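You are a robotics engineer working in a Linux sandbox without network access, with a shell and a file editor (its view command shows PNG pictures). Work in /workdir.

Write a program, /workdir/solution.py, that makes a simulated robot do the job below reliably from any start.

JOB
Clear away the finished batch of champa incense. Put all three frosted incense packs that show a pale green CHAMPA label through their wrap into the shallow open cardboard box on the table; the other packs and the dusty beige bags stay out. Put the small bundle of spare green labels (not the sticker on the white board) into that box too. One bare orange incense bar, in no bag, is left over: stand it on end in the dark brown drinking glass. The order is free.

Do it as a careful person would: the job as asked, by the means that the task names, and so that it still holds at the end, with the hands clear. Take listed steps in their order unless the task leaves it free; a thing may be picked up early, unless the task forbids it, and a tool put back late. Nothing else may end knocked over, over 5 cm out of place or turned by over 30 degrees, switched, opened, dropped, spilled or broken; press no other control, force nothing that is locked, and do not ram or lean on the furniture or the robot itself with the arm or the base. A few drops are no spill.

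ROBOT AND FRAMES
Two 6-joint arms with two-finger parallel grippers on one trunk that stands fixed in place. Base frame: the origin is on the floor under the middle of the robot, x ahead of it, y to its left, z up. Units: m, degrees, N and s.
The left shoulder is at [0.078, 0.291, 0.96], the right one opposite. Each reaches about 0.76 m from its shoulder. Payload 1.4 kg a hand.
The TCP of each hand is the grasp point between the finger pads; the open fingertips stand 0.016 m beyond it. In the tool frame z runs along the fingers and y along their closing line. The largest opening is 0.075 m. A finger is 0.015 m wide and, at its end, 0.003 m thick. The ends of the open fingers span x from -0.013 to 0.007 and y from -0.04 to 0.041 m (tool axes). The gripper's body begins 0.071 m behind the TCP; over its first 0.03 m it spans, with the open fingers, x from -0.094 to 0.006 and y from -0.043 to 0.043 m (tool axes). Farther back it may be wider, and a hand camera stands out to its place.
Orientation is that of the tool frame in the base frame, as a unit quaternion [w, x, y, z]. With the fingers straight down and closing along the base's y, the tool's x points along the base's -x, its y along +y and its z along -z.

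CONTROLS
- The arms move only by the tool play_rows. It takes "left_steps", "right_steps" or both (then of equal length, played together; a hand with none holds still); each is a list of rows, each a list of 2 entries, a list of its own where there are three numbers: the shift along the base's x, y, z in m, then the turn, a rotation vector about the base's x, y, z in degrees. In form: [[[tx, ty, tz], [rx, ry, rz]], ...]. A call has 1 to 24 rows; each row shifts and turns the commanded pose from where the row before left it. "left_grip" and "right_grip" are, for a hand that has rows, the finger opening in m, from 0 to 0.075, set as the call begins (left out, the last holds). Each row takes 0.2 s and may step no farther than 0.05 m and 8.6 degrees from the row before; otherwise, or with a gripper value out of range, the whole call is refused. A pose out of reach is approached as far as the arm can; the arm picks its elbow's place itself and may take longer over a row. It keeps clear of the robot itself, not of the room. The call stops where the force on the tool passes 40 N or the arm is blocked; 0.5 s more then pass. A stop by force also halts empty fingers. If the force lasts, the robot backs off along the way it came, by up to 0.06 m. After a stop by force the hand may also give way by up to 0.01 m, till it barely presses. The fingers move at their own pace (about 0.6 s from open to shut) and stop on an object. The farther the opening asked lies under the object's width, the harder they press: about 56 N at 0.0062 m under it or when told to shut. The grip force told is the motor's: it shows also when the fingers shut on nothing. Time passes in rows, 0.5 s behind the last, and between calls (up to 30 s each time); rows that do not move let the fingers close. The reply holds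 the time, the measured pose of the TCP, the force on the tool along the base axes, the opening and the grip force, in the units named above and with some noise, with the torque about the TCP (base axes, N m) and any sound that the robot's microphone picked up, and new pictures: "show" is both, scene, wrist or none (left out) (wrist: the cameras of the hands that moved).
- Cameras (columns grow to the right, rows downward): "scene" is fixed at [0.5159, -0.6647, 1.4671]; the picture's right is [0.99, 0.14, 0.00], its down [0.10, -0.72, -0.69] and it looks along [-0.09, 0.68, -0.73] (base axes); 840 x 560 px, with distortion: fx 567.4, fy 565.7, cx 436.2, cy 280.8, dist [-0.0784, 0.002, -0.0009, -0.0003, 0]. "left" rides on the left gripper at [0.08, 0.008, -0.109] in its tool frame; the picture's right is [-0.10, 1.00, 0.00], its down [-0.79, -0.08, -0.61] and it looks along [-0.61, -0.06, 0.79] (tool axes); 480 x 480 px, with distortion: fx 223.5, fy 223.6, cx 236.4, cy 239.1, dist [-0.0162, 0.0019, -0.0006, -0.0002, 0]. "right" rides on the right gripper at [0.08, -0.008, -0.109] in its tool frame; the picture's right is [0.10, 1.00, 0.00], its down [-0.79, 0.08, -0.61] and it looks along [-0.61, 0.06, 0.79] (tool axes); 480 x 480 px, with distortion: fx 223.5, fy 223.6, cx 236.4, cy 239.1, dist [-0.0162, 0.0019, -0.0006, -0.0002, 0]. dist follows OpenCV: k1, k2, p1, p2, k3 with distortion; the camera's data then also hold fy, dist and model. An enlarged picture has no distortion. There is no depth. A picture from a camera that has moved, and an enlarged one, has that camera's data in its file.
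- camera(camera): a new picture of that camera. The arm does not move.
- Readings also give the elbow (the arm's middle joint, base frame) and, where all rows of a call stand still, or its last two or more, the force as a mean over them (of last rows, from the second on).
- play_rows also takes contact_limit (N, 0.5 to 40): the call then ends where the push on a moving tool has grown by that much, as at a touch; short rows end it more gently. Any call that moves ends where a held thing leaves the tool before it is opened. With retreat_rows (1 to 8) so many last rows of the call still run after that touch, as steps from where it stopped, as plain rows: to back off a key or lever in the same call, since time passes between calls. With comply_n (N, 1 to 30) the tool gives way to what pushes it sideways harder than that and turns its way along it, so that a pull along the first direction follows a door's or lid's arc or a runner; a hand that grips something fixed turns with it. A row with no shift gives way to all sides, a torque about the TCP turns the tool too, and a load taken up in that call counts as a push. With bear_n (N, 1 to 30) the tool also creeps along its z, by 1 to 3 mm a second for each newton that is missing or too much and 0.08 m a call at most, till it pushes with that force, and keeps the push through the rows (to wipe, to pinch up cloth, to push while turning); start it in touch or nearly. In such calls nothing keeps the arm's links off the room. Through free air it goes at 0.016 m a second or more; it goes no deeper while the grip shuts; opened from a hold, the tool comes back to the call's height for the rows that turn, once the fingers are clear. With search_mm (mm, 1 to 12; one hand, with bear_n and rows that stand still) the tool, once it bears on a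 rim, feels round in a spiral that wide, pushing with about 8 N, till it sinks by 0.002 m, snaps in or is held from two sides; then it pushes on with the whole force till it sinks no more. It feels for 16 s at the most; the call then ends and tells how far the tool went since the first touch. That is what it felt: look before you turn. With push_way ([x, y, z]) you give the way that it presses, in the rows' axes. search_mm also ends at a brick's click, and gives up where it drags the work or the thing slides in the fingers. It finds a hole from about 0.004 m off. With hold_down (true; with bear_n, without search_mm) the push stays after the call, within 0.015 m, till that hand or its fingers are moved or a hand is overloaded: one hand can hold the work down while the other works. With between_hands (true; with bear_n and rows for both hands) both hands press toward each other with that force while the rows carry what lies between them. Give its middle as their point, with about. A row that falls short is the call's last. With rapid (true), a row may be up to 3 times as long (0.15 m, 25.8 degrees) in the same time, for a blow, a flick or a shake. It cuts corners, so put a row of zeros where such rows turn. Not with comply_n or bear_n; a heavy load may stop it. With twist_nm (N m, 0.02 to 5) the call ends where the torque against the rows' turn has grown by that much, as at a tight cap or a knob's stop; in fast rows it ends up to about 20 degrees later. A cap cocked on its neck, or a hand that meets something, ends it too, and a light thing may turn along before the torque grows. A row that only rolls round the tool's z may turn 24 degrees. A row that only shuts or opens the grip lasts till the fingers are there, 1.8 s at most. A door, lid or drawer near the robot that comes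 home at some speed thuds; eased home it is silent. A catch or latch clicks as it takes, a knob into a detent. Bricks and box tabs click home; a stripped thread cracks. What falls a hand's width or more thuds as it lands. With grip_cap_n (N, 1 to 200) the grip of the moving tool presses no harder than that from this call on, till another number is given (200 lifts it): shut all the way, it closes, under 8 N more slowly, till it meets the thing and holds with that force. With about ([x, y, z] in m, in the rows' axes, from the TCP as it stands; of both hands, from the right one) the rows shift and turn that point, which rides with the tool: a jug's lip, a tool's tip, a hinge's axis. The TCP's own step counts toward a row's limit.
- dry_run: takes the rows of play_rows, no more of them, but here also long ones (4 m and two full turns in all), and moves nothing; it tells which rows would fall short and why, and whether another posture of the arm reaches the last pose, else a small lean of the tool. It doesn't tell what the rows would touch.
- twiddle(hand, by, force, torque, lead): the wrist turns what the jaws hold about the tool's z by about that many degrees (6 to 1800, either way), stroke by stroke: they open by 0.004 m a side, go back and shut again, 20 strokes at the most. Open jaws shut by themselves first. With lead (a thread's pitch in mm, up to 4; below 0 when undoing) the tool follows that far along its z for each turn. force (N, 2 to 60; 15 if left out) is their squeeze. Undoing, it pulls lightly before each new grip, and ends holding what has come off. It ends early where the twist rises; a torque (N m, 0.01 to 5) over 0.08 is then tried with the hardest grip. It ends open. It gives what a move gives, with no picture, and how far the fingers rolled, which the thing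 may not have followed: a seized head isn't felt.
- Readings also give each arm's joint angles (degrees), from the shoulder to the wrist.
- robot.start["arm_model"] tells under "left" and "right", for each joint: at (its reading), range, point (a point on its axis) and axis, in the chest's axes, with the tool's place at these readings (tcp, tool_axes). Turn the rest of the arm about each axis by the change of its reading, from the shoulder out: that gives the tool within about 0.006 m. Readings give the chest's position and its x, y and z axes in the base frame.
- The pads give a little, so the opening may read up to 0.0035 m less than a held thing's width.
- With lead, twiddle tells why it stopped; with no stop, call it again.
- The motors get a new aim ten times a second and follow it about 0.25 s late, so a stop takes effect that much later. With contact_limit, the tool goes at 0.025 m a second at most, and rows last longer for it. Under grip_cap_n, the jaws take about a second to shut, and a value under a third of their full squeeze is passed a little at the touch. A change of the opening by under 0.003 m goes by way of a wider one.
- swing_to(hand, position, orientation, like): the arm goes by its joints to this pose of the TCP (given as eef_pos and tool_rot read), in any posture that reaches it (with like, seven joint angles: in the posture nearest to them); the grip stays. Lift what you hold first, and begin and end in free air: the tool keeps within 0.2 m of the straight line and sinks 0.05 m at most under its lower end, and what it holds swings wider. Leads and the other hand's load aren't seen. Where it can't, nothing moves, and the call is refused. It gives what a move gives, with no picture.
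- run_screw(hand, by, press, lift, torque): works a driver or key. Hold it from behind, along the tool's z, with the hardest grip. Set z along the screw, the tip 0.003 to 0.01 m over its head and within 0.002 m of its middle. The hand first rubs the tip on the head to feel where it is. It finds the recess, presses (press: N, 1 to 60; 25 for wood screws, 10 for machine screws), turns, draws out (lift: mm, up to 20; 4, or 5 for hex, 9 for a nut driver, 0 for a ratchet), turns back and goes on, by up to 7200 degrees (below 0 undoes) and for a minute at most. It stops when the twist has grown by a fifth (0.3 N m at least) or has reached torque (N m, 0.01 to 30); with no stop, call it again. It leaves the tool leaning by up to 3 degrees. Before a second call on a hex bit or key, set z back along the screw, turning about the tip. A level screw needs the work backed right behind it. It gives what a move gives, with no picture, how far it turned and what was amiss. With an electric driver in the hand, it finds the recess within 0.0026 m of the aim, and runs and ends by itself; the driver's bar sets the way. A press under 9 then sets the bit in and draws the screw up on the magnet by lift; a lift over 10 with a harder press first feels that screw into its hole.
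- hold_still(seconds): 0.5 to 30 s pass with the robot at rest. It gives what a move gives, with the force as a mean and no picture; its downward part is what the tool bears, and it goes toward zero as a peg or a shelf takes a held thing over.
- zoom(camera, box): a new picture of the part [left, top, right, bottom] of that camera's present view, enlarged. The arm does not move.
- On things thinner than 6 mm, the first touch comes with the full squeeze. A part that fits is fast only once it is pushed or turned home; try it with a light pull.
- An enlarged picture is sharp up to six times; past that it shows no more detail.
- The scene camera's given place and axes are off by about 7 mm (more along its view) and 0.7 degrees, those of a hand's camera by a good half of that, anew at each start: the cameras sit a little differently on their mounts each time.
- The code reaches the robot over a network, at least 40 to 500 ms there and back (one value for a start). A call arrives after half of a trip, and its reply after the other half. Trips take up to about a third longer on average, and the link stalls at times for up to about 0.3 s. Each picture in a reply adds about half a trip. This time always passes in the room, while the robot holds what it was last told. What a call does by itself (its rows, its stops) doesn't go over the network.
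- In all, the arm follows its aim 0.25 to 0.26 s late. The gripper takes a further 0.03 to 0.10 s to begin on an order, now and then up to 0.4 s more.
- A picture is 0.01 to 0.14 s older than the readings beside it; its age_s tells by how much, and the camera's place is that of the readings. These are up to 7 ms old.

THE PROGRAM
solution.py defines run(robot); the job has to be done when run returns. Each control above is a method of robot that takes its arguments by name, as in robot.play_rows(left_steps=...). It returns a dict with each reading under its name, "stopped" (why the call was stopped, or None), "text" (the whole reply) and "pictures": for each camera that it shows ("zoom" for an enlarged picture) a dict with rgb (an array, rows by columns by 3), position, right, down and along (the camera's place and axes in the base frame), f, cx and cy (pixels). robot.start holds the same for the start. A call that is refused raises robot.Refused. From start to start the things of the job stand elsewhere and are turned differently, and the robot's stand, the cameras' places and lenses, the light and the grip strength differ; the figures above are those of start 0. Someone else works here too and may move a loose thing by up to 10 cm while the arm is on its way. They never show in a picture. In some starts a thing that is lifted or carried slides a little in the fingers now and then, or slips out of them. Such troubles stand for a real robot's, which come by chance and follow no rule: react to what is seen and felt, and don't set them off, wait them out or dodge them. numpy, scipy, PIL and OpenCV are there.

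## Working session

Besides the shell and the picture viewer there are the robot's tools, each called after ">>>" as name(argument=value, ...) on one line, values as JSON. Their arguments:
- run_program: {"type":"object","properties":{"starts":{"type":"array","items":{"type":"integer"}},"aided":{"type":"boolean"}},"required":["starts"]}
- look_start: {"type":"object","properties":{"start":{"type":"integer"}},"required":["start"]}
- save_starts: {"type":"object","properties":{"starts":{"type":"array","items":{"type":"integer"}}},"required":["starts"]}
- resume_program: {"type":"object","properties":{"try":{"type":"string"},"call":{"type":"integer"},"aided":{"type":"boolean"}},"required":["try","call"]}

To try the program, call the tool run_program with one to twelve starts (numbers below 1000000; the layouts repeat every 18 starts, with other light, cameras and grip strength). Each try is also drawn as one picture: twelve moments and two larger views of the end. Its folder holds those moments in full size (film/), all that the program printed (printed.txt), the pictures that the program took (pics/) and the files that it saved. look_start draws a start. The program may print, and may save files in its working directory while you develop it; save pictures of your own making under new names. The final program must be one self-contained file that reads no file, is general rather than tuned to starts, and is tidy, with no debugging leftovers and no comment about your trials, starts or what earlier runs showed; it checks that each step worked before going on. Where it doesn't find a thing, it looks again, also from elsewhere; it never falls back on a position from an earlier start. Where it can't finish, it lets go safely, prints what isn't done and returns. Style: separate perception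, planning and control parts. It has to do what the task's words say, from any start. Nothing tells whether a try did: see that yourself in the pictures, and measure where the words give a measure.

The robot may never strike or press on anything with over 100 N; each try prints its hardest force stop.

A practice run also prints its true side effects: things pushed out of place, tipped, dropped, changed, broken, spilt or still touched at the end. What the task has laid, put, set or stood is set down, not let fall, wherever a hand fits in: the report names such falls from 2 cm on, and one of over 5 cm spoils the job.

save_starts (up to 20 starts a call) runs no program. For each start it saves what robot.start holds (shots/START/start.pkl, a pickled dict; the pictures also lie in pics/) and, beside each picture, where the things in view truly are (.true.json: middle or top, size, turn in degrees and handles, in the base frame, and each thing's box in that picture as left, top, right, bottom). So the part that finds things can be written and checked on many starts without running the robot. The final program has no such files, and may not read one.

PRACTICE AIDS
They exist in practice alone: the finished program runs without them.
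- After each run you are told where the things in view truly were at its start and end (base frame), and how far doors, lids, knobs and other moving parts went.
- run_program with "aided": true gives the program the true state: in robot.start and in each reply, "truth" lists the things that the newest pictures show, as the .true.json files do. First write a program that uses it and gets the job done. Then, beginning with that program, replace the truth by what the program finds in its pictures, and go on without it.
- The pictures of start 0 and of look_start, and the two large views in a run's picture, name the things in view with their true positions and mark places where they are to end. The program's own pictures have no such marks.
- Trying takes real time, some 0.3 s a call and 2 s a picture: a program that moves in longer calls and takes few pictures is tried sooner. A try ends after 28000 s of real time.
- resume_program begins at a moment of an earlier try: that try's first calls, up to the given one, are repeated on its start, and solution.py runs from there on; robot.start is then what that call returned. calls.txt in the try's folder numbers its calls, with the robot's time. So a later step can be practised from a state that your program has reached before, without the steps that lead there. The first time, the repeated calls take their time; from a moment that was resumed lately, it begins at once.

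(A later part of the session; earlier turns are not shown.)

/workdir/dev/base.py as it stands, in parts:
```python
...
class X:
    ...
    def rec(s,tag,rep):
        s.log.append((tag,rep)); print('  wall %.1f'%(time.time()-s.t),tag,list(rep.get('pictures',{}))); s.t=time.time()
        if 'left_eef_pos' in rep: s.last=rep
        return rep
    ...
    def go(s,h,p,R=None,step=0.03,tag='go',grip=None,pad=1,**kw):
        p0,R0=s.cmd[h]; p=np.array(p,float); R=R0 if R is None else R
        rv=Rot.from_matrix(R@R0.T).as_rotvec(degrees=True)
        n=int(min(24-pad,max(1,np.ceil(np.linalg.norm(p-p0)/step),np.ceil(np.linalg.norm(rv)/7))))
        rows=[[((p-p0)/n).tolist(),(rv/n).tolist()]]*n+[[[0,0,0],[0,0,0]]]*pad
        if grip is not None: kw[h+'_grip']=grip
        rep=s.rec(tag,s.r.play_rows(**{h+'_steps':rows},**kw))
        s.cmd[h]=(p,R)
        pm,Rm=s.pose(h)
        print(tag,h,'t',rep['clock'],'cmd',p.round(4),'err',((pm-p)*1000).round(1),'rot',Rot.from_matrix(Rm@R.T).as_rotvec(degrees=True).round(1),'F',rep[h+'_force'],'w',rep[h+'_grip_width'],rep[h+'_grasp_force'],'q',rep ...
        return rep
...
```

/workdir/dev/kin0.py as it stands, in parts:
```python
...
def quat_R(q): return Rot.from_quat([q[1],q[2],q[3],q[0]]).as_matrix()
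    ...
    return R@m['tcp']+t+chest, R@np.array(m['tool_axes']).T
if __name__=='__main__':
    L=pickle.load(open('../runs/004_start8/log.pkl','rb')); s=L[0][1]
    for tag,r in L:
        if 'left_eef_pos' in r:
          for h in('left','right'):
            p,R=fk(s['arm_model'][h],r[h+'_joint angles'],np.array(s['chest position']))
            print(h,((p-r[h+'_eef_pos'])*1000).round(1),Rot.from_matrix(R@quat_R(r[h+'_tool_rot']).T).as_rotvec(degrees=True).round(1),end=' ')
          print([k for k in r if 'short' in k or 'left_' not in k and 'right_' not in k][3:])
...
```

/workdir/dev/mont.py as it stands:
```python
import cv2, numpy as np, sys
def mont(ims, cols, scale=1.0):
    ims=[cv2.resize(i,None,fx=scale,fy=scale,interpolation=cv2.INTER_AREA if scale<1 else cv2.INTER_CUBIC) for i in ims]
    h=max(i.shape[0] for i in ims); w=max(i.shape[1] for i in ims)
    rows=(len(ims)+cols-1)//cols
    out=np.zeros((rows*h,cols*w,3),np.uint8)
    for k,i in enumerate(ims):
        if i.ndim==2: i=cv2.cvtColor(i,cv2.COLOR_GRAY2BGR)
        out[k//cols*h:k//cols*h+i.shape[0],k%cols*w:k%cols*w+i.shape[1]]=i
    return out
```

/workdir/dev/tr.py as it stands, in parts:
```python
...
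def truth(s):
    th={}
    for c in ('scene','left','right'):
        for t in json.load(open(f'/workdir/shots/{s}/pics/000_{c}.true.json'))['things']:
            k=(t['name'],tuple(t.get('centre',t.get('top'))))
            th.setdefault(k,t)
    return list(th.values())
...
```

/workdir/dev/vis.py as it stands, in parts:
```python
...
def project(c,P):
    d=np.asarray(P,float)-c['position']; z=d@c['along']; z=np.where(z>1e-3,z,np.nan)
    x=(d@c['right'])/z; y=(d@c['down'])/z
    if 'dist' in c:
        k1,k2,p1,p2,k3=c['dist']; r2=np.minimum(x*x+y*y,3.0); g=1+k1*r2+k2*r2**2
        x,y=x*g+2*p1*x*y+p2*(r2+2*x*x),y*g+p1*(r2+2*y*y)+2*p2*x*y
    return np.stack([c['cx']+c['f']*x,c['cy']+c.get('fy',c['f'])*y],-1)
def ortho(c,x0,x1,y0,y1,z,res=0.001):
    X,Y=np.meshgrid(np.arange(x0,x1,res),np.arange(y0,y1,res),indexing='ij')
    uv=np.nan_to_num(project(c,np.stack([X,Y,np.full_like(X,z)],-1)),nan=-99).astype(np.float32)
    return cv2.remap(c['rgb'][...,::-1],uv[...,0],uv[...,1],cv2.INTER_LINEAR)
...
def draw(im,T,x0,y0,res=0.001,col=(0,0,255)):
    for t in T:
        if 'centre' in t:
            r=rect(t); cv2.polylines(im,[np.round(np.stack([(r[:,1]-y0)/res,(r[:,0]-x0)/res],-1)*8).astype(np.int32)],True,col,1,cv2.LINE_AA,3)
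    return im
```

View /workdir/pics/a.png

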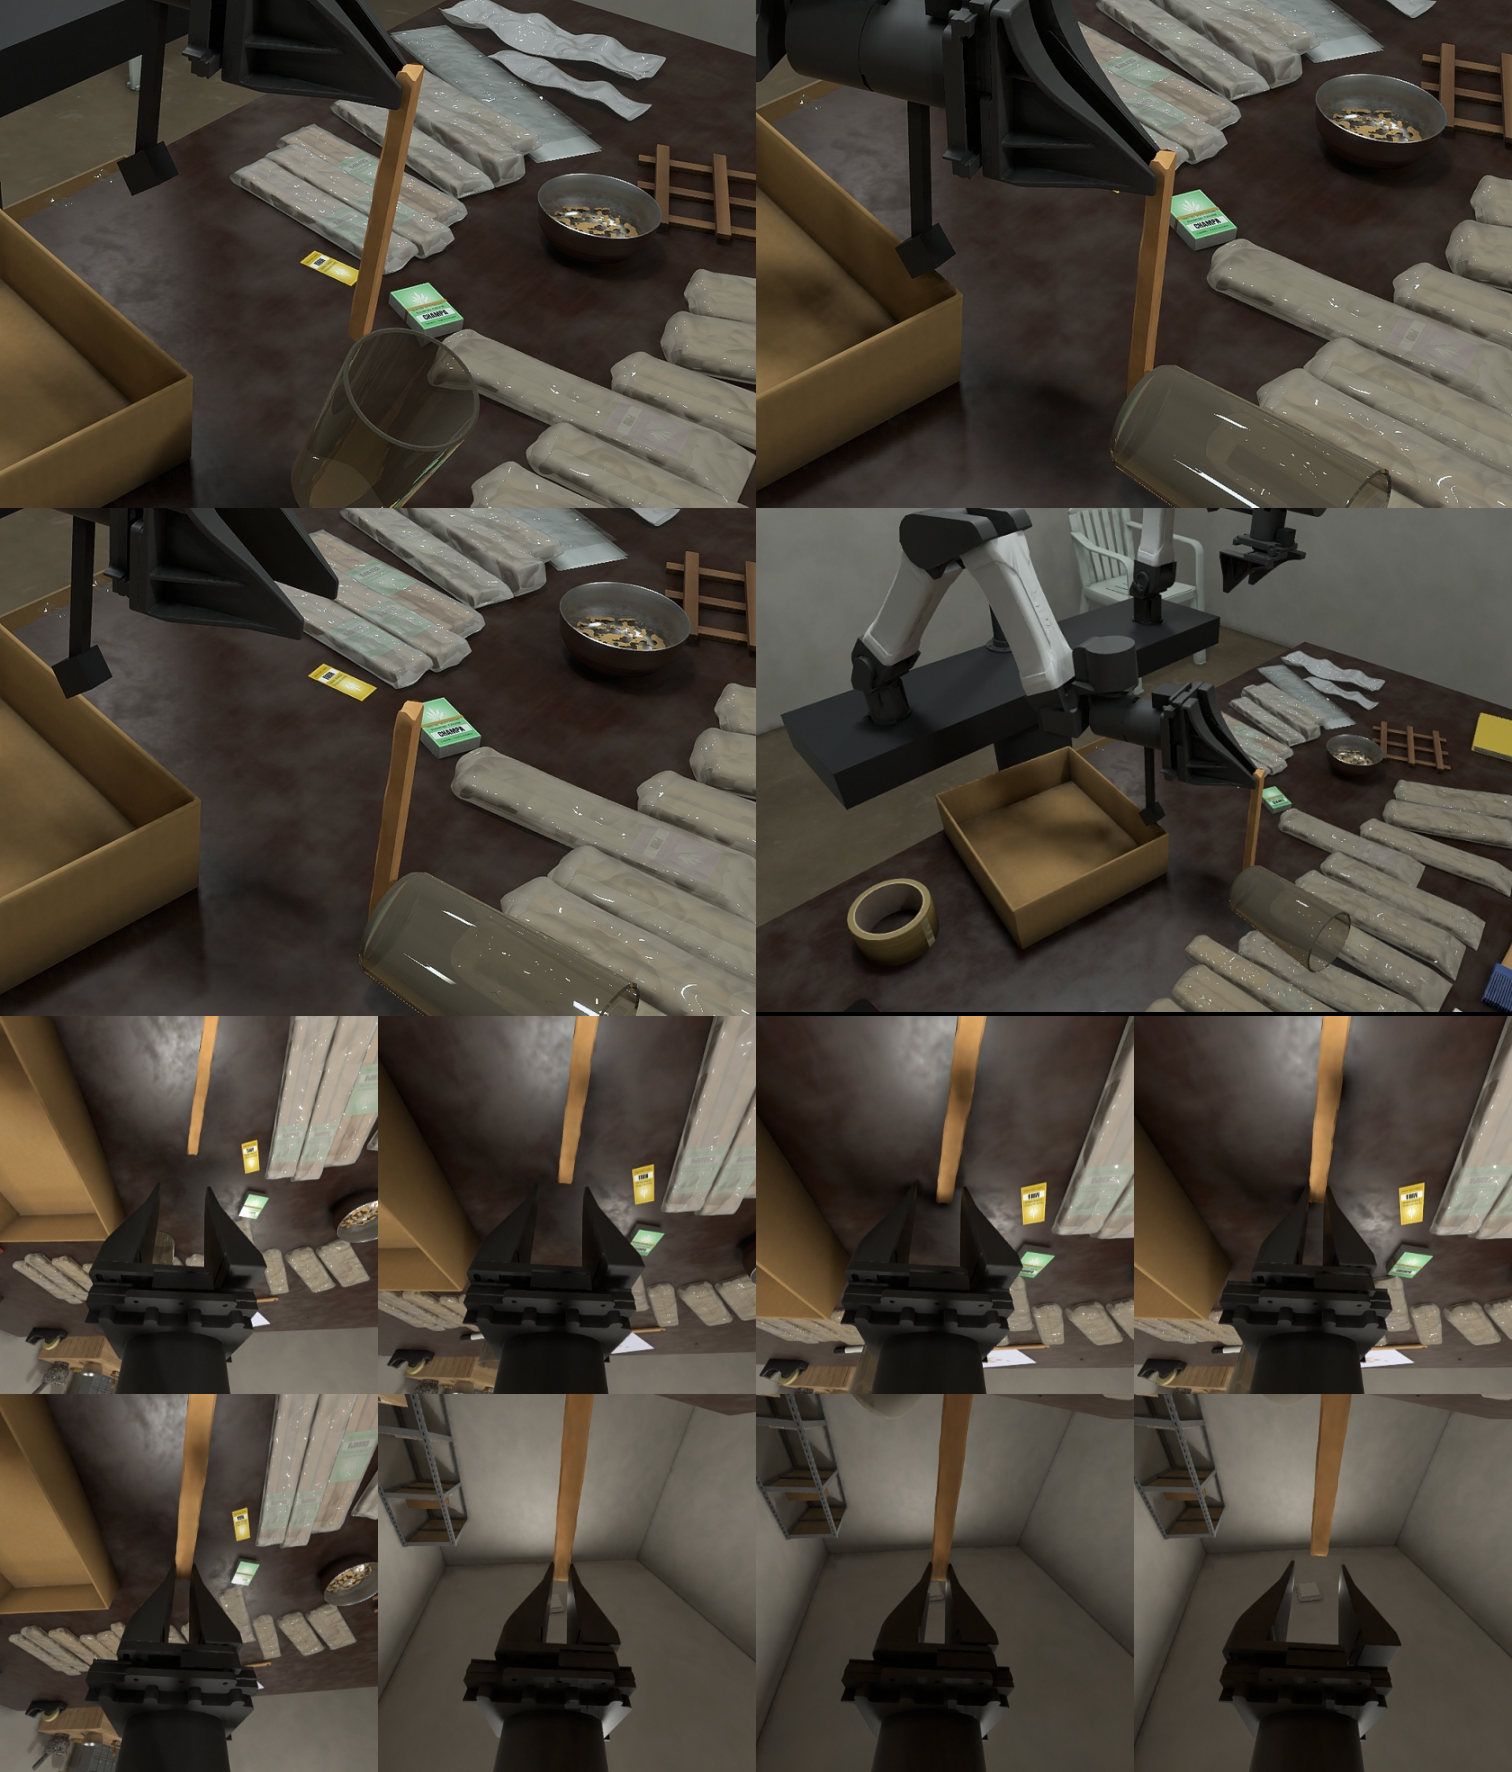

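```bash
cd /workdir; cat > dev/hand.py <<'E'
from vis import *
from kin0 import quat_R
def boxedges(lo,hi):
    import itertools
    P=np.array(list(itertools.product(*zip(lo,hi))))
    return [(P[i],P[j]) for i in range(8) for j in range(i) if bin(i^j).count('1')==1]
def edges(w):
    E=[]
    sec=[(0.016,-0.006,0.004,0.002),(0.0,-0.013,0.006,0.006),(-0.02,-0.032,0.007,0.012),(-0.04,-0.06,0.007,0.019),(-0.055,-0.094,0.007,0.024),(-0.075,-0.094,0.007,0.024)]
    for s in(1,-1):
        rings=[np.array([[a,s*w/2,z],[b,s*w/2,z],[b,s*(w/2+t),z],[a,s*(w/2+t),z]]) for z,a,b,t in sec]
        for r in rings: E+=[(r[i],r[i-1]) for i in range(4)]
        for r,q in zip(rings,rings[1:]): E+=list(zip(r,q))
    E+=boxedges([-0.094,-0.05,-0.095],[0.006,0.05,-0.075])
    E+=boxedges([-0.074,-0.03,-0.2],[-0.014,0.03,-0.095])
    E+=boxedges([0.072,-0.005,-0.135],[0.104,0.021,-0.103])
    return E
if __name__=='__main__':
  ims=[]
  for run,h,ks in(('003_start14','left',(8,14,16,18,20)),('005_start17','right',(10,))):
    L=pickle.load(open(f'../runs/{run}/log.pkl','rb'))
    for k in ks:
        j=k
        while 'left_eef_pos' not in L[j][1]: j-=1
        r=L[j][1]; c=L[k][1]['pictures']['zoom']; p=np.array(r[h+'_eef_pos']); R=quat_R(r[h+'_tool_rot'])
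        im=(255*(c['rgb'][...,::-1]/255.)**0.55).astype(np.uint8).copy()
        for a,b in edges(r[h+'_grip_width']):
            u=project(c,np.array([a,b])@R.T+p); cv2.line(im,*[tuple((q*8).astype(int)) for q in u],(0,0,255),1,cv2.LINE_AA,3)
        ims.append(im)
  cv2.imwrite('../pics/a.png',mont(ims,2,1))
E
cd dev; python3 hand.py
```

```text
(no output)
```

View /workdir/pics/a.png

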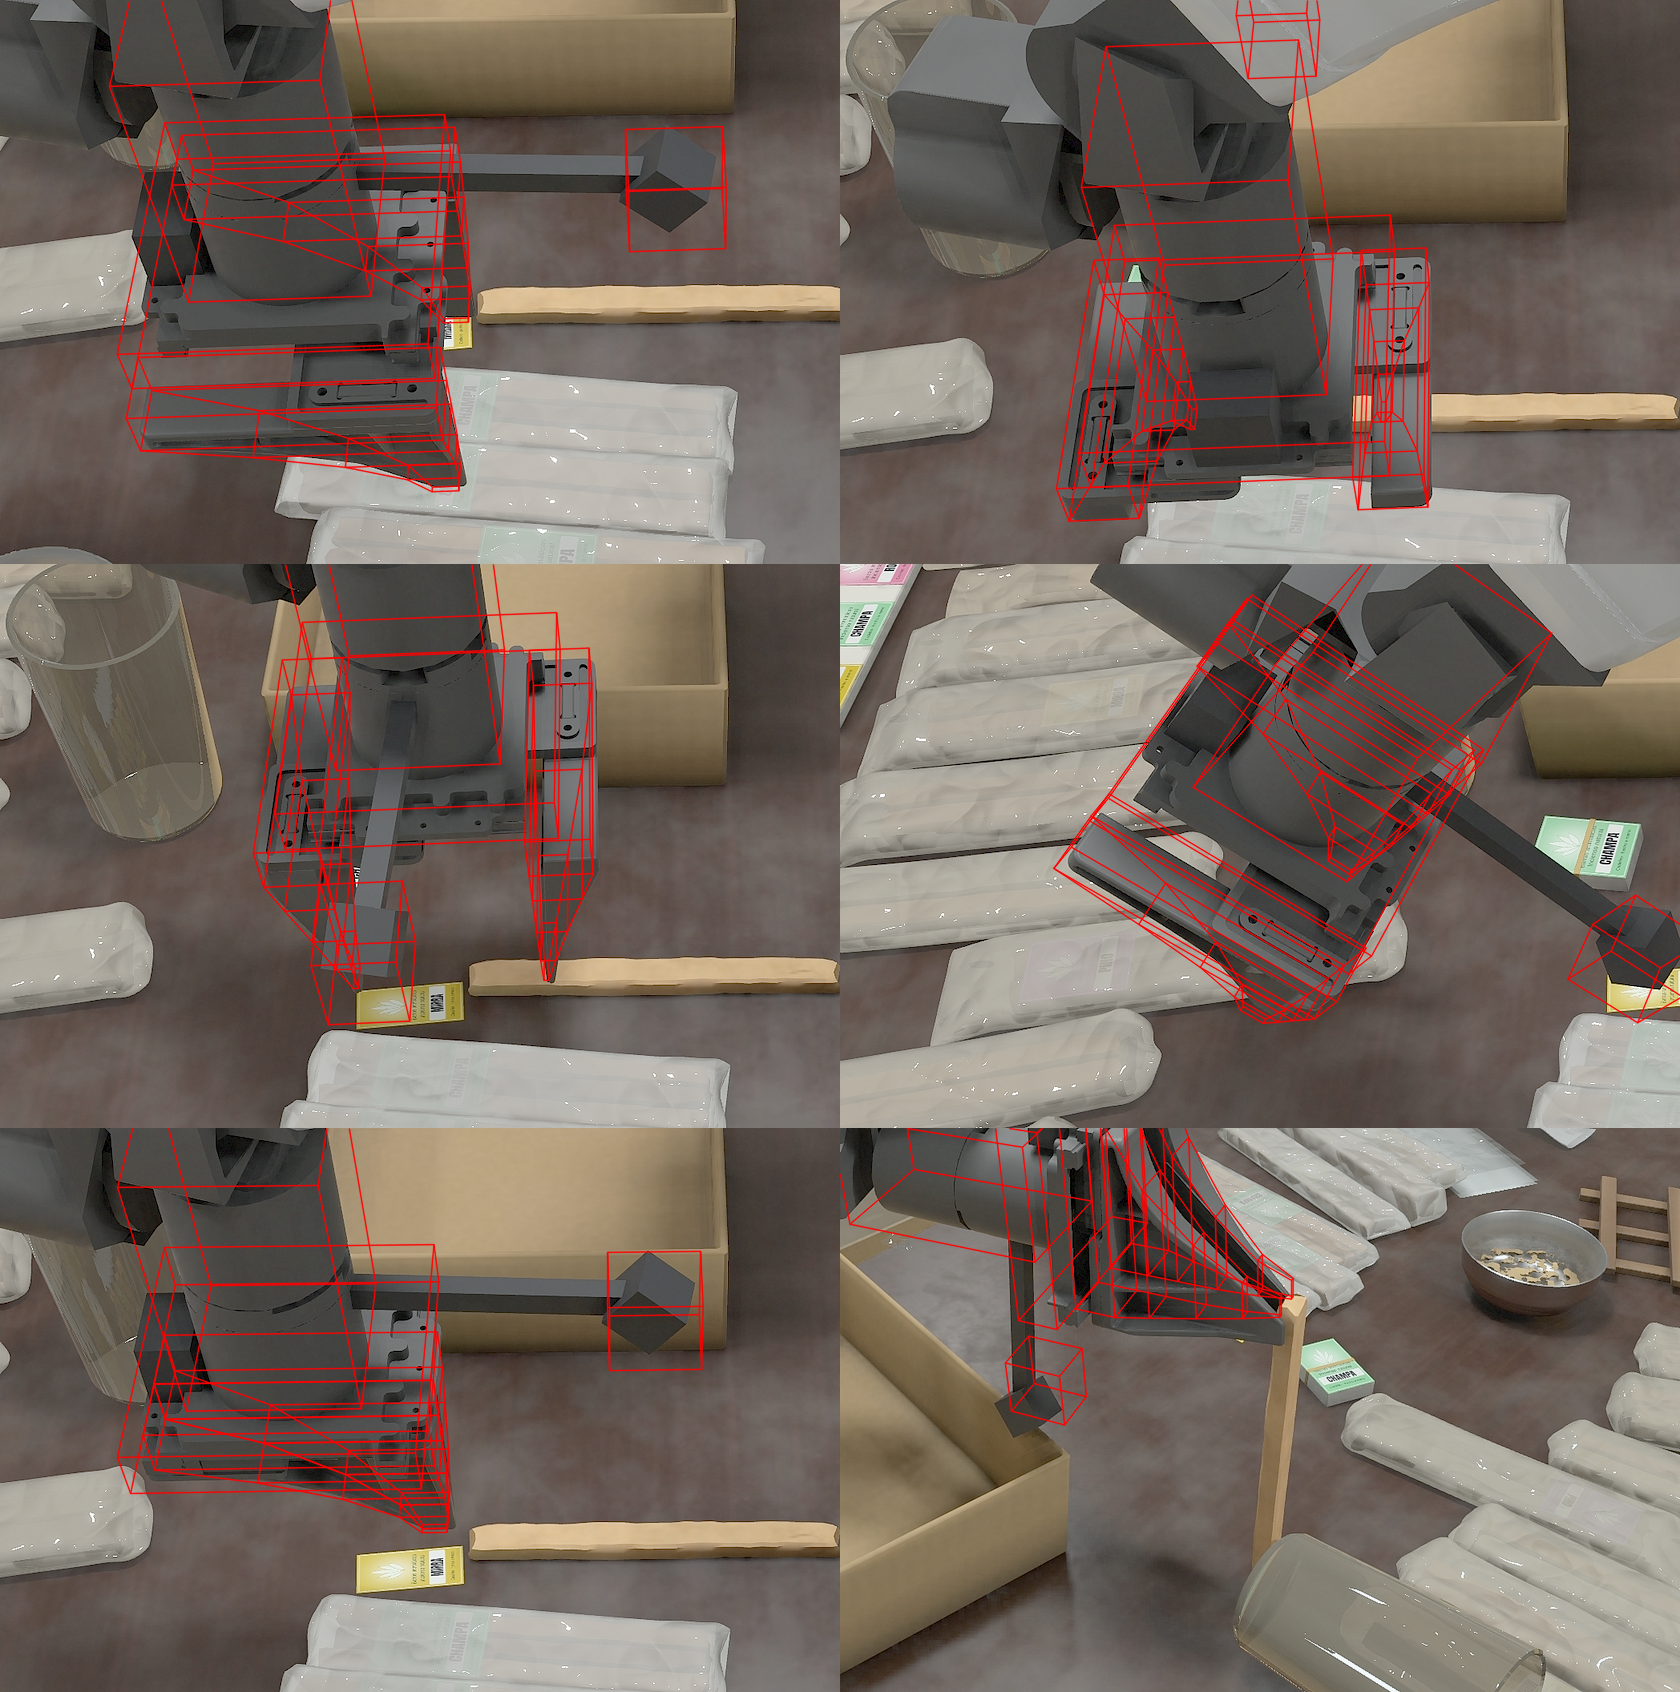

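```bash
cd /workdir; python3 -c "
import sys; sys.path.insert(0,'dev')
from vis import *
L=pickle.load(open('runs/004_start8/log.pkl','rb')); T=truth(8)
ims=[]
for k,(tag,r) in enumerate(L):
    for n,c in r.get('pictures',{}).items():
        if k in(1,2,7,15) or (k==18): continue
        im=ortho(c,0.2,0.95,-0.45,0.55,0.757,0.0022)
        ims.append(draw(im,T,0.2,-0.45,0.0022)); cv2.putText(ims[-1],f'{k} {n}',(5,20),0,.6,(0,255,255),1)
cv2.imwrite('pics/a.png',mont(ims,4,1))
"
```

```text
(no output)
```

View /workdir/pics/a.png

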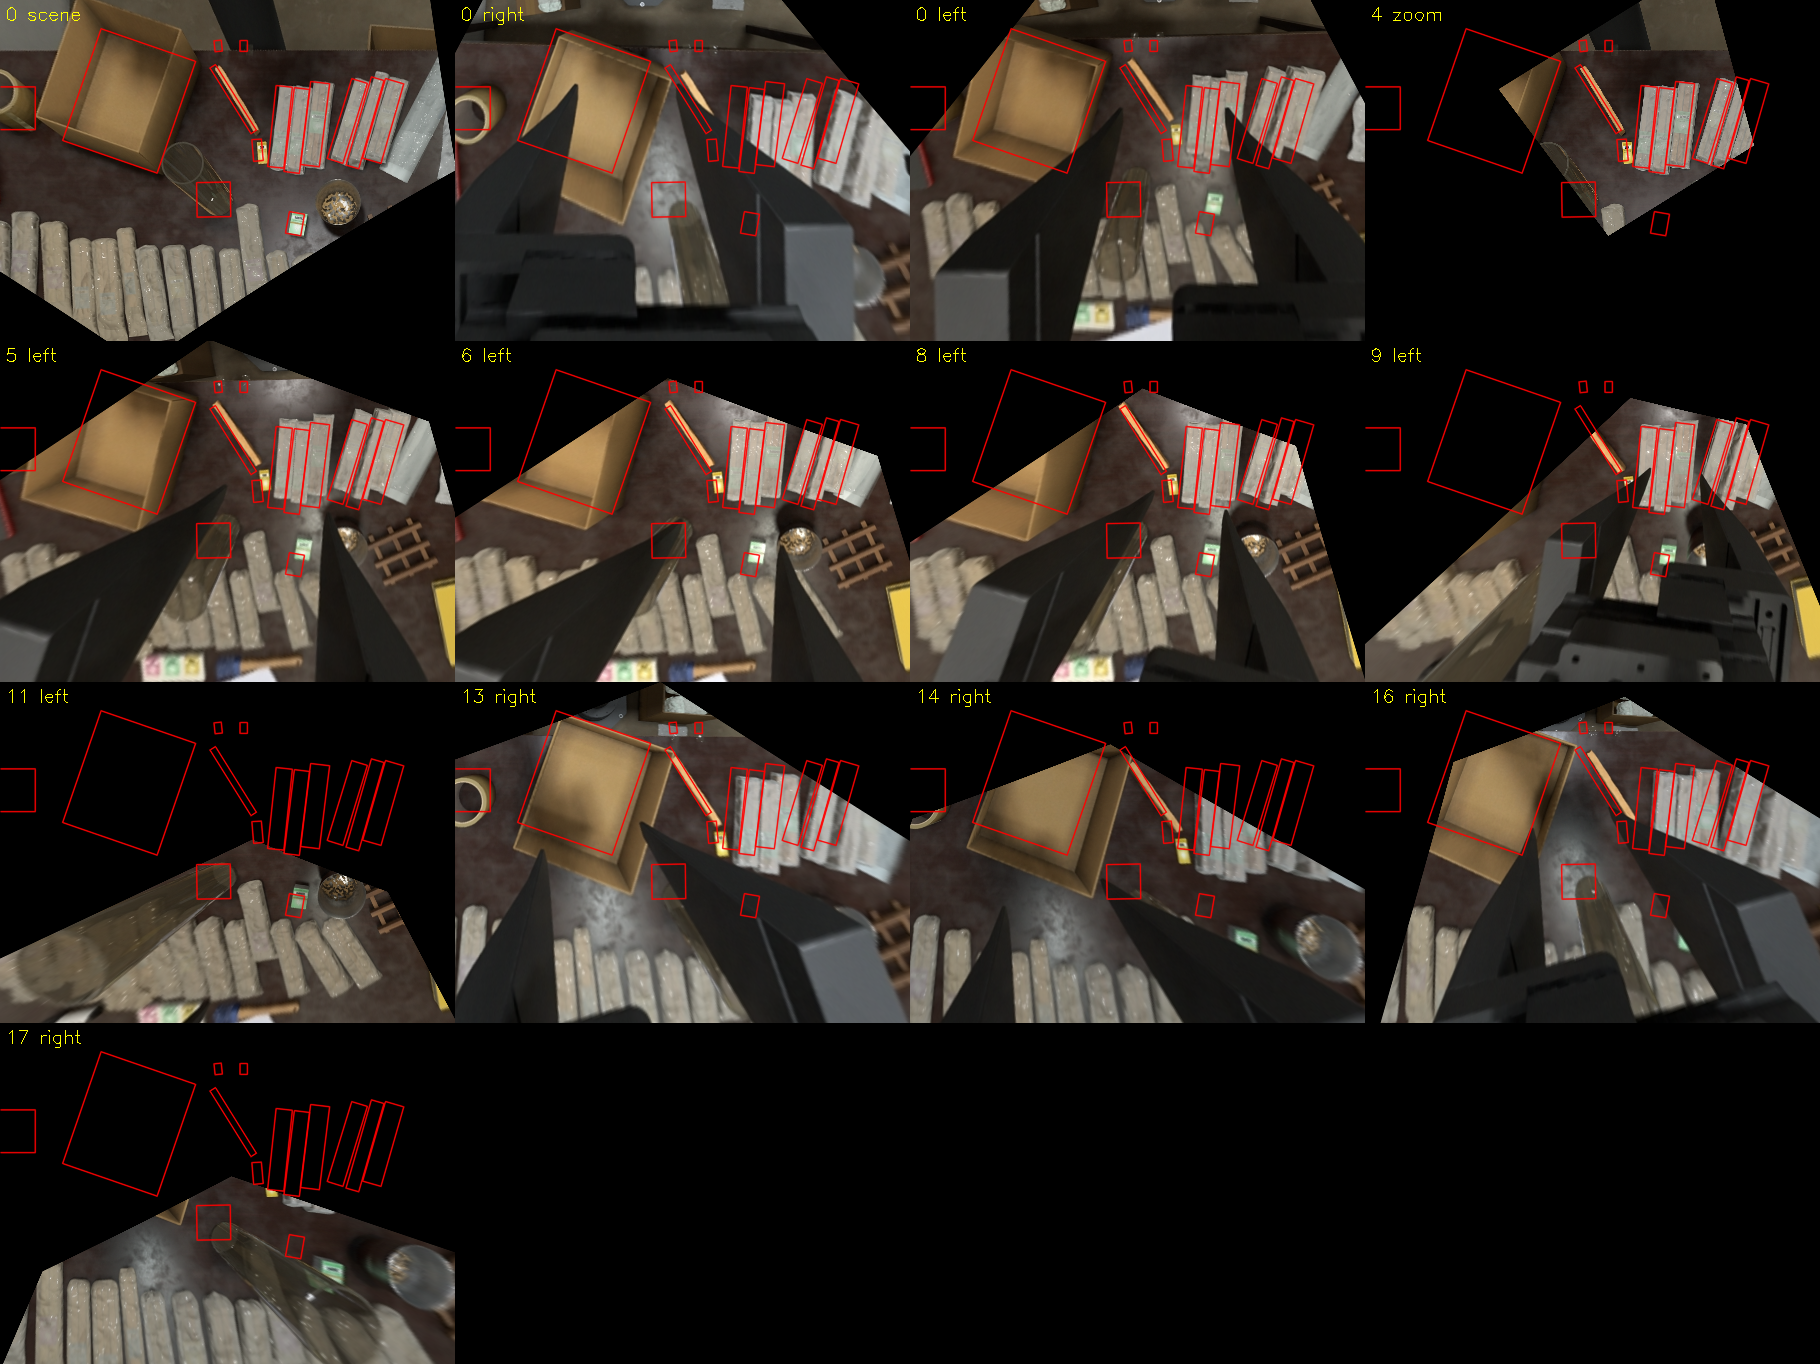

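```bash
cd /workdir; ls; ls dev runs; cat dev/base.py; cat dev/vis.py dev/tr.py dev/mont.py
```

```text
dev
pics
runs
shots
solution.py
start0
dev:
base.py
hand.py
kin0.py
mont.py
tr.py
truepose.py
vis.py

runs:
002_start14
003_start14
004_start0
004_start10
004_start6
004_start8
005_start1
005_start14
005_start17
005_start3
005_start5
import pickle, time
import numpy as np, cv2
from scipy.spatial.transform import Rotation as Rot
def quat_R(q): return Rot.from_quat([q[1],q[2],q[3],q[0]]).as_matrix()
DOWN=np.diag([-1.,1,-1])
def toolR(yaw=0,pitch=0,roll=0):
    return Rot.from_euler('ZYX',[yaw,-pitch,roll],degrees=True).as_matrix()@DOWN
class X:
    def __init__(s,robot):
        s.r=robot; s.t=time.time(); s.last=robot.start; s.log=[('start',robot.start)]
        s.cmd={h:(np.array(robot.start[h+'_eef_pos']),quat_R(robot.start[h+'_tool_rot'])) for h in('left','right')}
    def rec(s,tag,rep):
        s.log.append((tag,rep)); print('  wall %.1f'%(time.time()-s.t),tag,list(rep.get('pictures',{}))); s.t=time.time()
        if 'left_eef_pos' in rep: s.last=rep
        return rep
    def pose(s,h): return np.array(s.last[h+'_eef_pos']),quat_R(s.last[h+'_tool_rot'])
    def go(s,h,p,R=None,step=0.03,tag='go',grip=None,pad=1,**kw):
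        p0,R0=s.cmd[h]; p=np.array(p,float); R=R0 if R is None else R
        rv=Rot.from_matrix(R@R0.T).as_rotvec(degrees=True)
        n=int(min(24-pad,max(1,np.ceil(np.linalg.norm(p-p0)/step),np.ceil(np.linalg.norm(rv)/7))))
        rows=[[((p-p0)/n).tolist(),(rv/n).tolist()]]*n+[[[0,0,0],[0,0,0]]]*pad
        if grip is not None: kw[h+'_grip']=grip
        rep=s.rec(tag,s.r.play_rows(**{h+'_steps':rows},**kw))
        s.cmd[h]=(p,R)
        pm,Rm=s.pose(h)
        print(tag,h,'t',rep['clock'],'cmd',p.round(4),'err',((pm-p)*1000).round(1),'rot',Rot.from_matrix(Rm@R.T).as_rotvec(degrees=True).round(1),'F',rep[h+'_force'],'w',rep[h+'_grip_width'],rep[h+'_grasp_force'],'q',rep[h+'_joint angles'],rep['stopped'])
        return rep
    def cam(s,c,tag='cam'): return s.rec(tag,s.r.camera(camera=c))
    def zoom(s,c,box,tag='zoom'): return s.rec(tag,s.r.zoom(camera=c,box=[int(b) for b in box]))
    def save(s): pickle.dump(s.log,open('log.pkl','wb'))
def proj(c,P):
    d=np.asarray(P)-c['position']; z=d@c['along']
    return np.stack([c['cx']+c['f']*(d@c['right'])/z,c['cy']+c['f']*(d@c['down'])/z],-1)
def ik(h,p,R):
    sg=1 if h=='left' else -1
    x,z=R[:,0],R[:,2]
    W=np.array(p)-0.1662*z-0.044*x-[0.06,0.3*sg,0.96]
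    a=np.arctan2(W[1],W[0]); e=np.array([np.cos(a),np.sin(a),0]); n=np.array([-e[1],e[0],0])
    u=z-(z@n)*n; u/=np.linalg.norm(u); P=W-0.074*u; r=P@e-0.02; d=np.hypot(r,P[2])
    l1,l2=0.264,np.hypot(0.245,0.06)
    if d>l1+l2: return None
    up=np.arctan2(P[2],r)+np.arccos((l1*l1+d*d-l2*l2)/(2*l1*d))
    fo=np.arctan2(P[2]-l1*np.sin(up),r-l1*np.cos(up))-np.arctan2(0.06,0.245)
    pit=fo-np.arctan2(u[2],u@e); yaw=np.arcsin(z@n)
    dn=np.cross(u,n)*-1; roll=np.arctan2(np.cross(dn,x)@z,dn@x)
    return np.degrees([-a*sg,np.pi/2-up,up-fo,pit,np.pi/2+yaw*sg,-roll*sg]).round(1),round(d,3)
def thing(rep,name,k=0): return sorted([t for t in rep['truth'] if t['name']==name],key=lambda t:t['centre'][1])[k]
def axis(t):
    a=(t['yaw']+90+90)%180-90; return a,np.array([np.cos(np.radians(a)),np.sin(np.radians(a)),0])
def show(rep,name):
    print('   truth',[(t['centre'],t['yaw'],t['tilt'],t['foot_top_z']) for t in sorted(rep['truth'],key=lambda t:t.get('centre',[0,0])[1]) if t['name']==name][:4])
def zoomat(x,p,r=0.15):
    sc=x.r.start['pictures']['scene']; u=proj(sc,p); k=sc['f']/np.linalg.norm(sc['position']-p)*r
    return x.zoom('scene',[max(0,u[0]-k),max(0,u[1]-k*2/3),min(840,u[0]+k),min(560,u[1]+k*2/3)])
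import sys; sys.path.insert(0,'/workdir/dev')
from mont import *; from tr import *
from scipy.spatial.transform import Rotation as Rot
def project(c,P):
    d=np.asarray(P,float)-c['position']; z=d@c['along']; z=np.where(z>1e-3,z,np.nan)
    x=(d@c['right'])/z; y=(d@c['down'])/z
    if 'dist' in c:
        k1,k2,p1,p2,k3=c['dist']; r2=np.minimum(x*x+y*y,3.0); g=1+k1*r2+k2*r2**2
        x,y=x*g+2*p1*x*y+p2*(r2+2*x*x),y*g+p1*(r2+2*y*y)+2*p2*x*y
    return np.stack([c['cx']+c['f']*x,c['cy']+c.get('fy',c['f'])*y],-1)
def ortho(c,x0,x1,y0,y1,z,res=0.001):
    X,Y=np.meshgrid(np.arange(x0,x1,res),np.arange(y0,y1,res),indexing='ij')
    uv=np.nan_to_num(project(c,np.stack([X,Y,np.full_like(X,z)],-1)),nan=-99).astype(np.float32)
    return cv2.remap(c['rgb'][...,::-1],uv[...,0],uv[...,1],cv2.INTER_LINEAR)
def rect(t):
    if 'corners' in t: return np.array(t['corners'])[:,:2]
    a=np.radians(t['yaw']); u=np.array([np.cos(a),np.sin(a)]); v=np.array([-u[1],u[0]])
    return np.array([np.array(t['centre'][:2])+i*u*t['size'][0]/2+j*v*t['size'][1]/2 for i,j in((1,1),(1,-1),(-1,-1),(-1,1))])
def draw(im,T,x0,y0,res=0.001,col=(0,0,255)):
    for t in T:
        if 'centre' in t:
            r=rect(t); cv2.polylines(im,[np.round(np.stack([(r[:,1]-y0)/res,(r[:,0]-x0)/res],-1)*8).astype(np.int32)],True,col,1,cv2.LINE_AA,3)
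    return im
import json,pickle,numpy as np
def truth(s):
    th={}
    for c in ('scene','left','right'):
        for t in json.load(open(f'/workdir/shots/{s}/pics/000_{c}.true.json'))['things']:
            k=(t['name'],tuple(t.get('centre',t.get('top'))))
            th.setdefault(k,t)
    return list(th.values())
def start(s): return pickle.load(open(f'/workdir/shots/{s}/start.pkl','rb'))
import cv2, numpy as np, sys
def mont(ims, cols, scale=1.0):
    ims=[cv2.resize(i,None,fx=scale,fy=scale,interpolation=cv2.INTER_AREA if scale<1 else cv2.INTER_CUBIC) for i in ims]
    h=max(i.shape[0] for i in ims); w=max(i.shape[1] for i in ims)
    rows=(len(ims)+cols-1)//cols
    out=np.zeros((rows*h,cols*w,3),np.uint8)
    for k,i in enumerate(ims):
        if i.ndim==2: i=cv2.cvtColor(i,cv2.COLOR_GRAY2BGR)
        out[k//cols*h:k//cols*h+i.shape[0],k%cols*w:k%cols*w+i.shape[1]]=i
    return out
```

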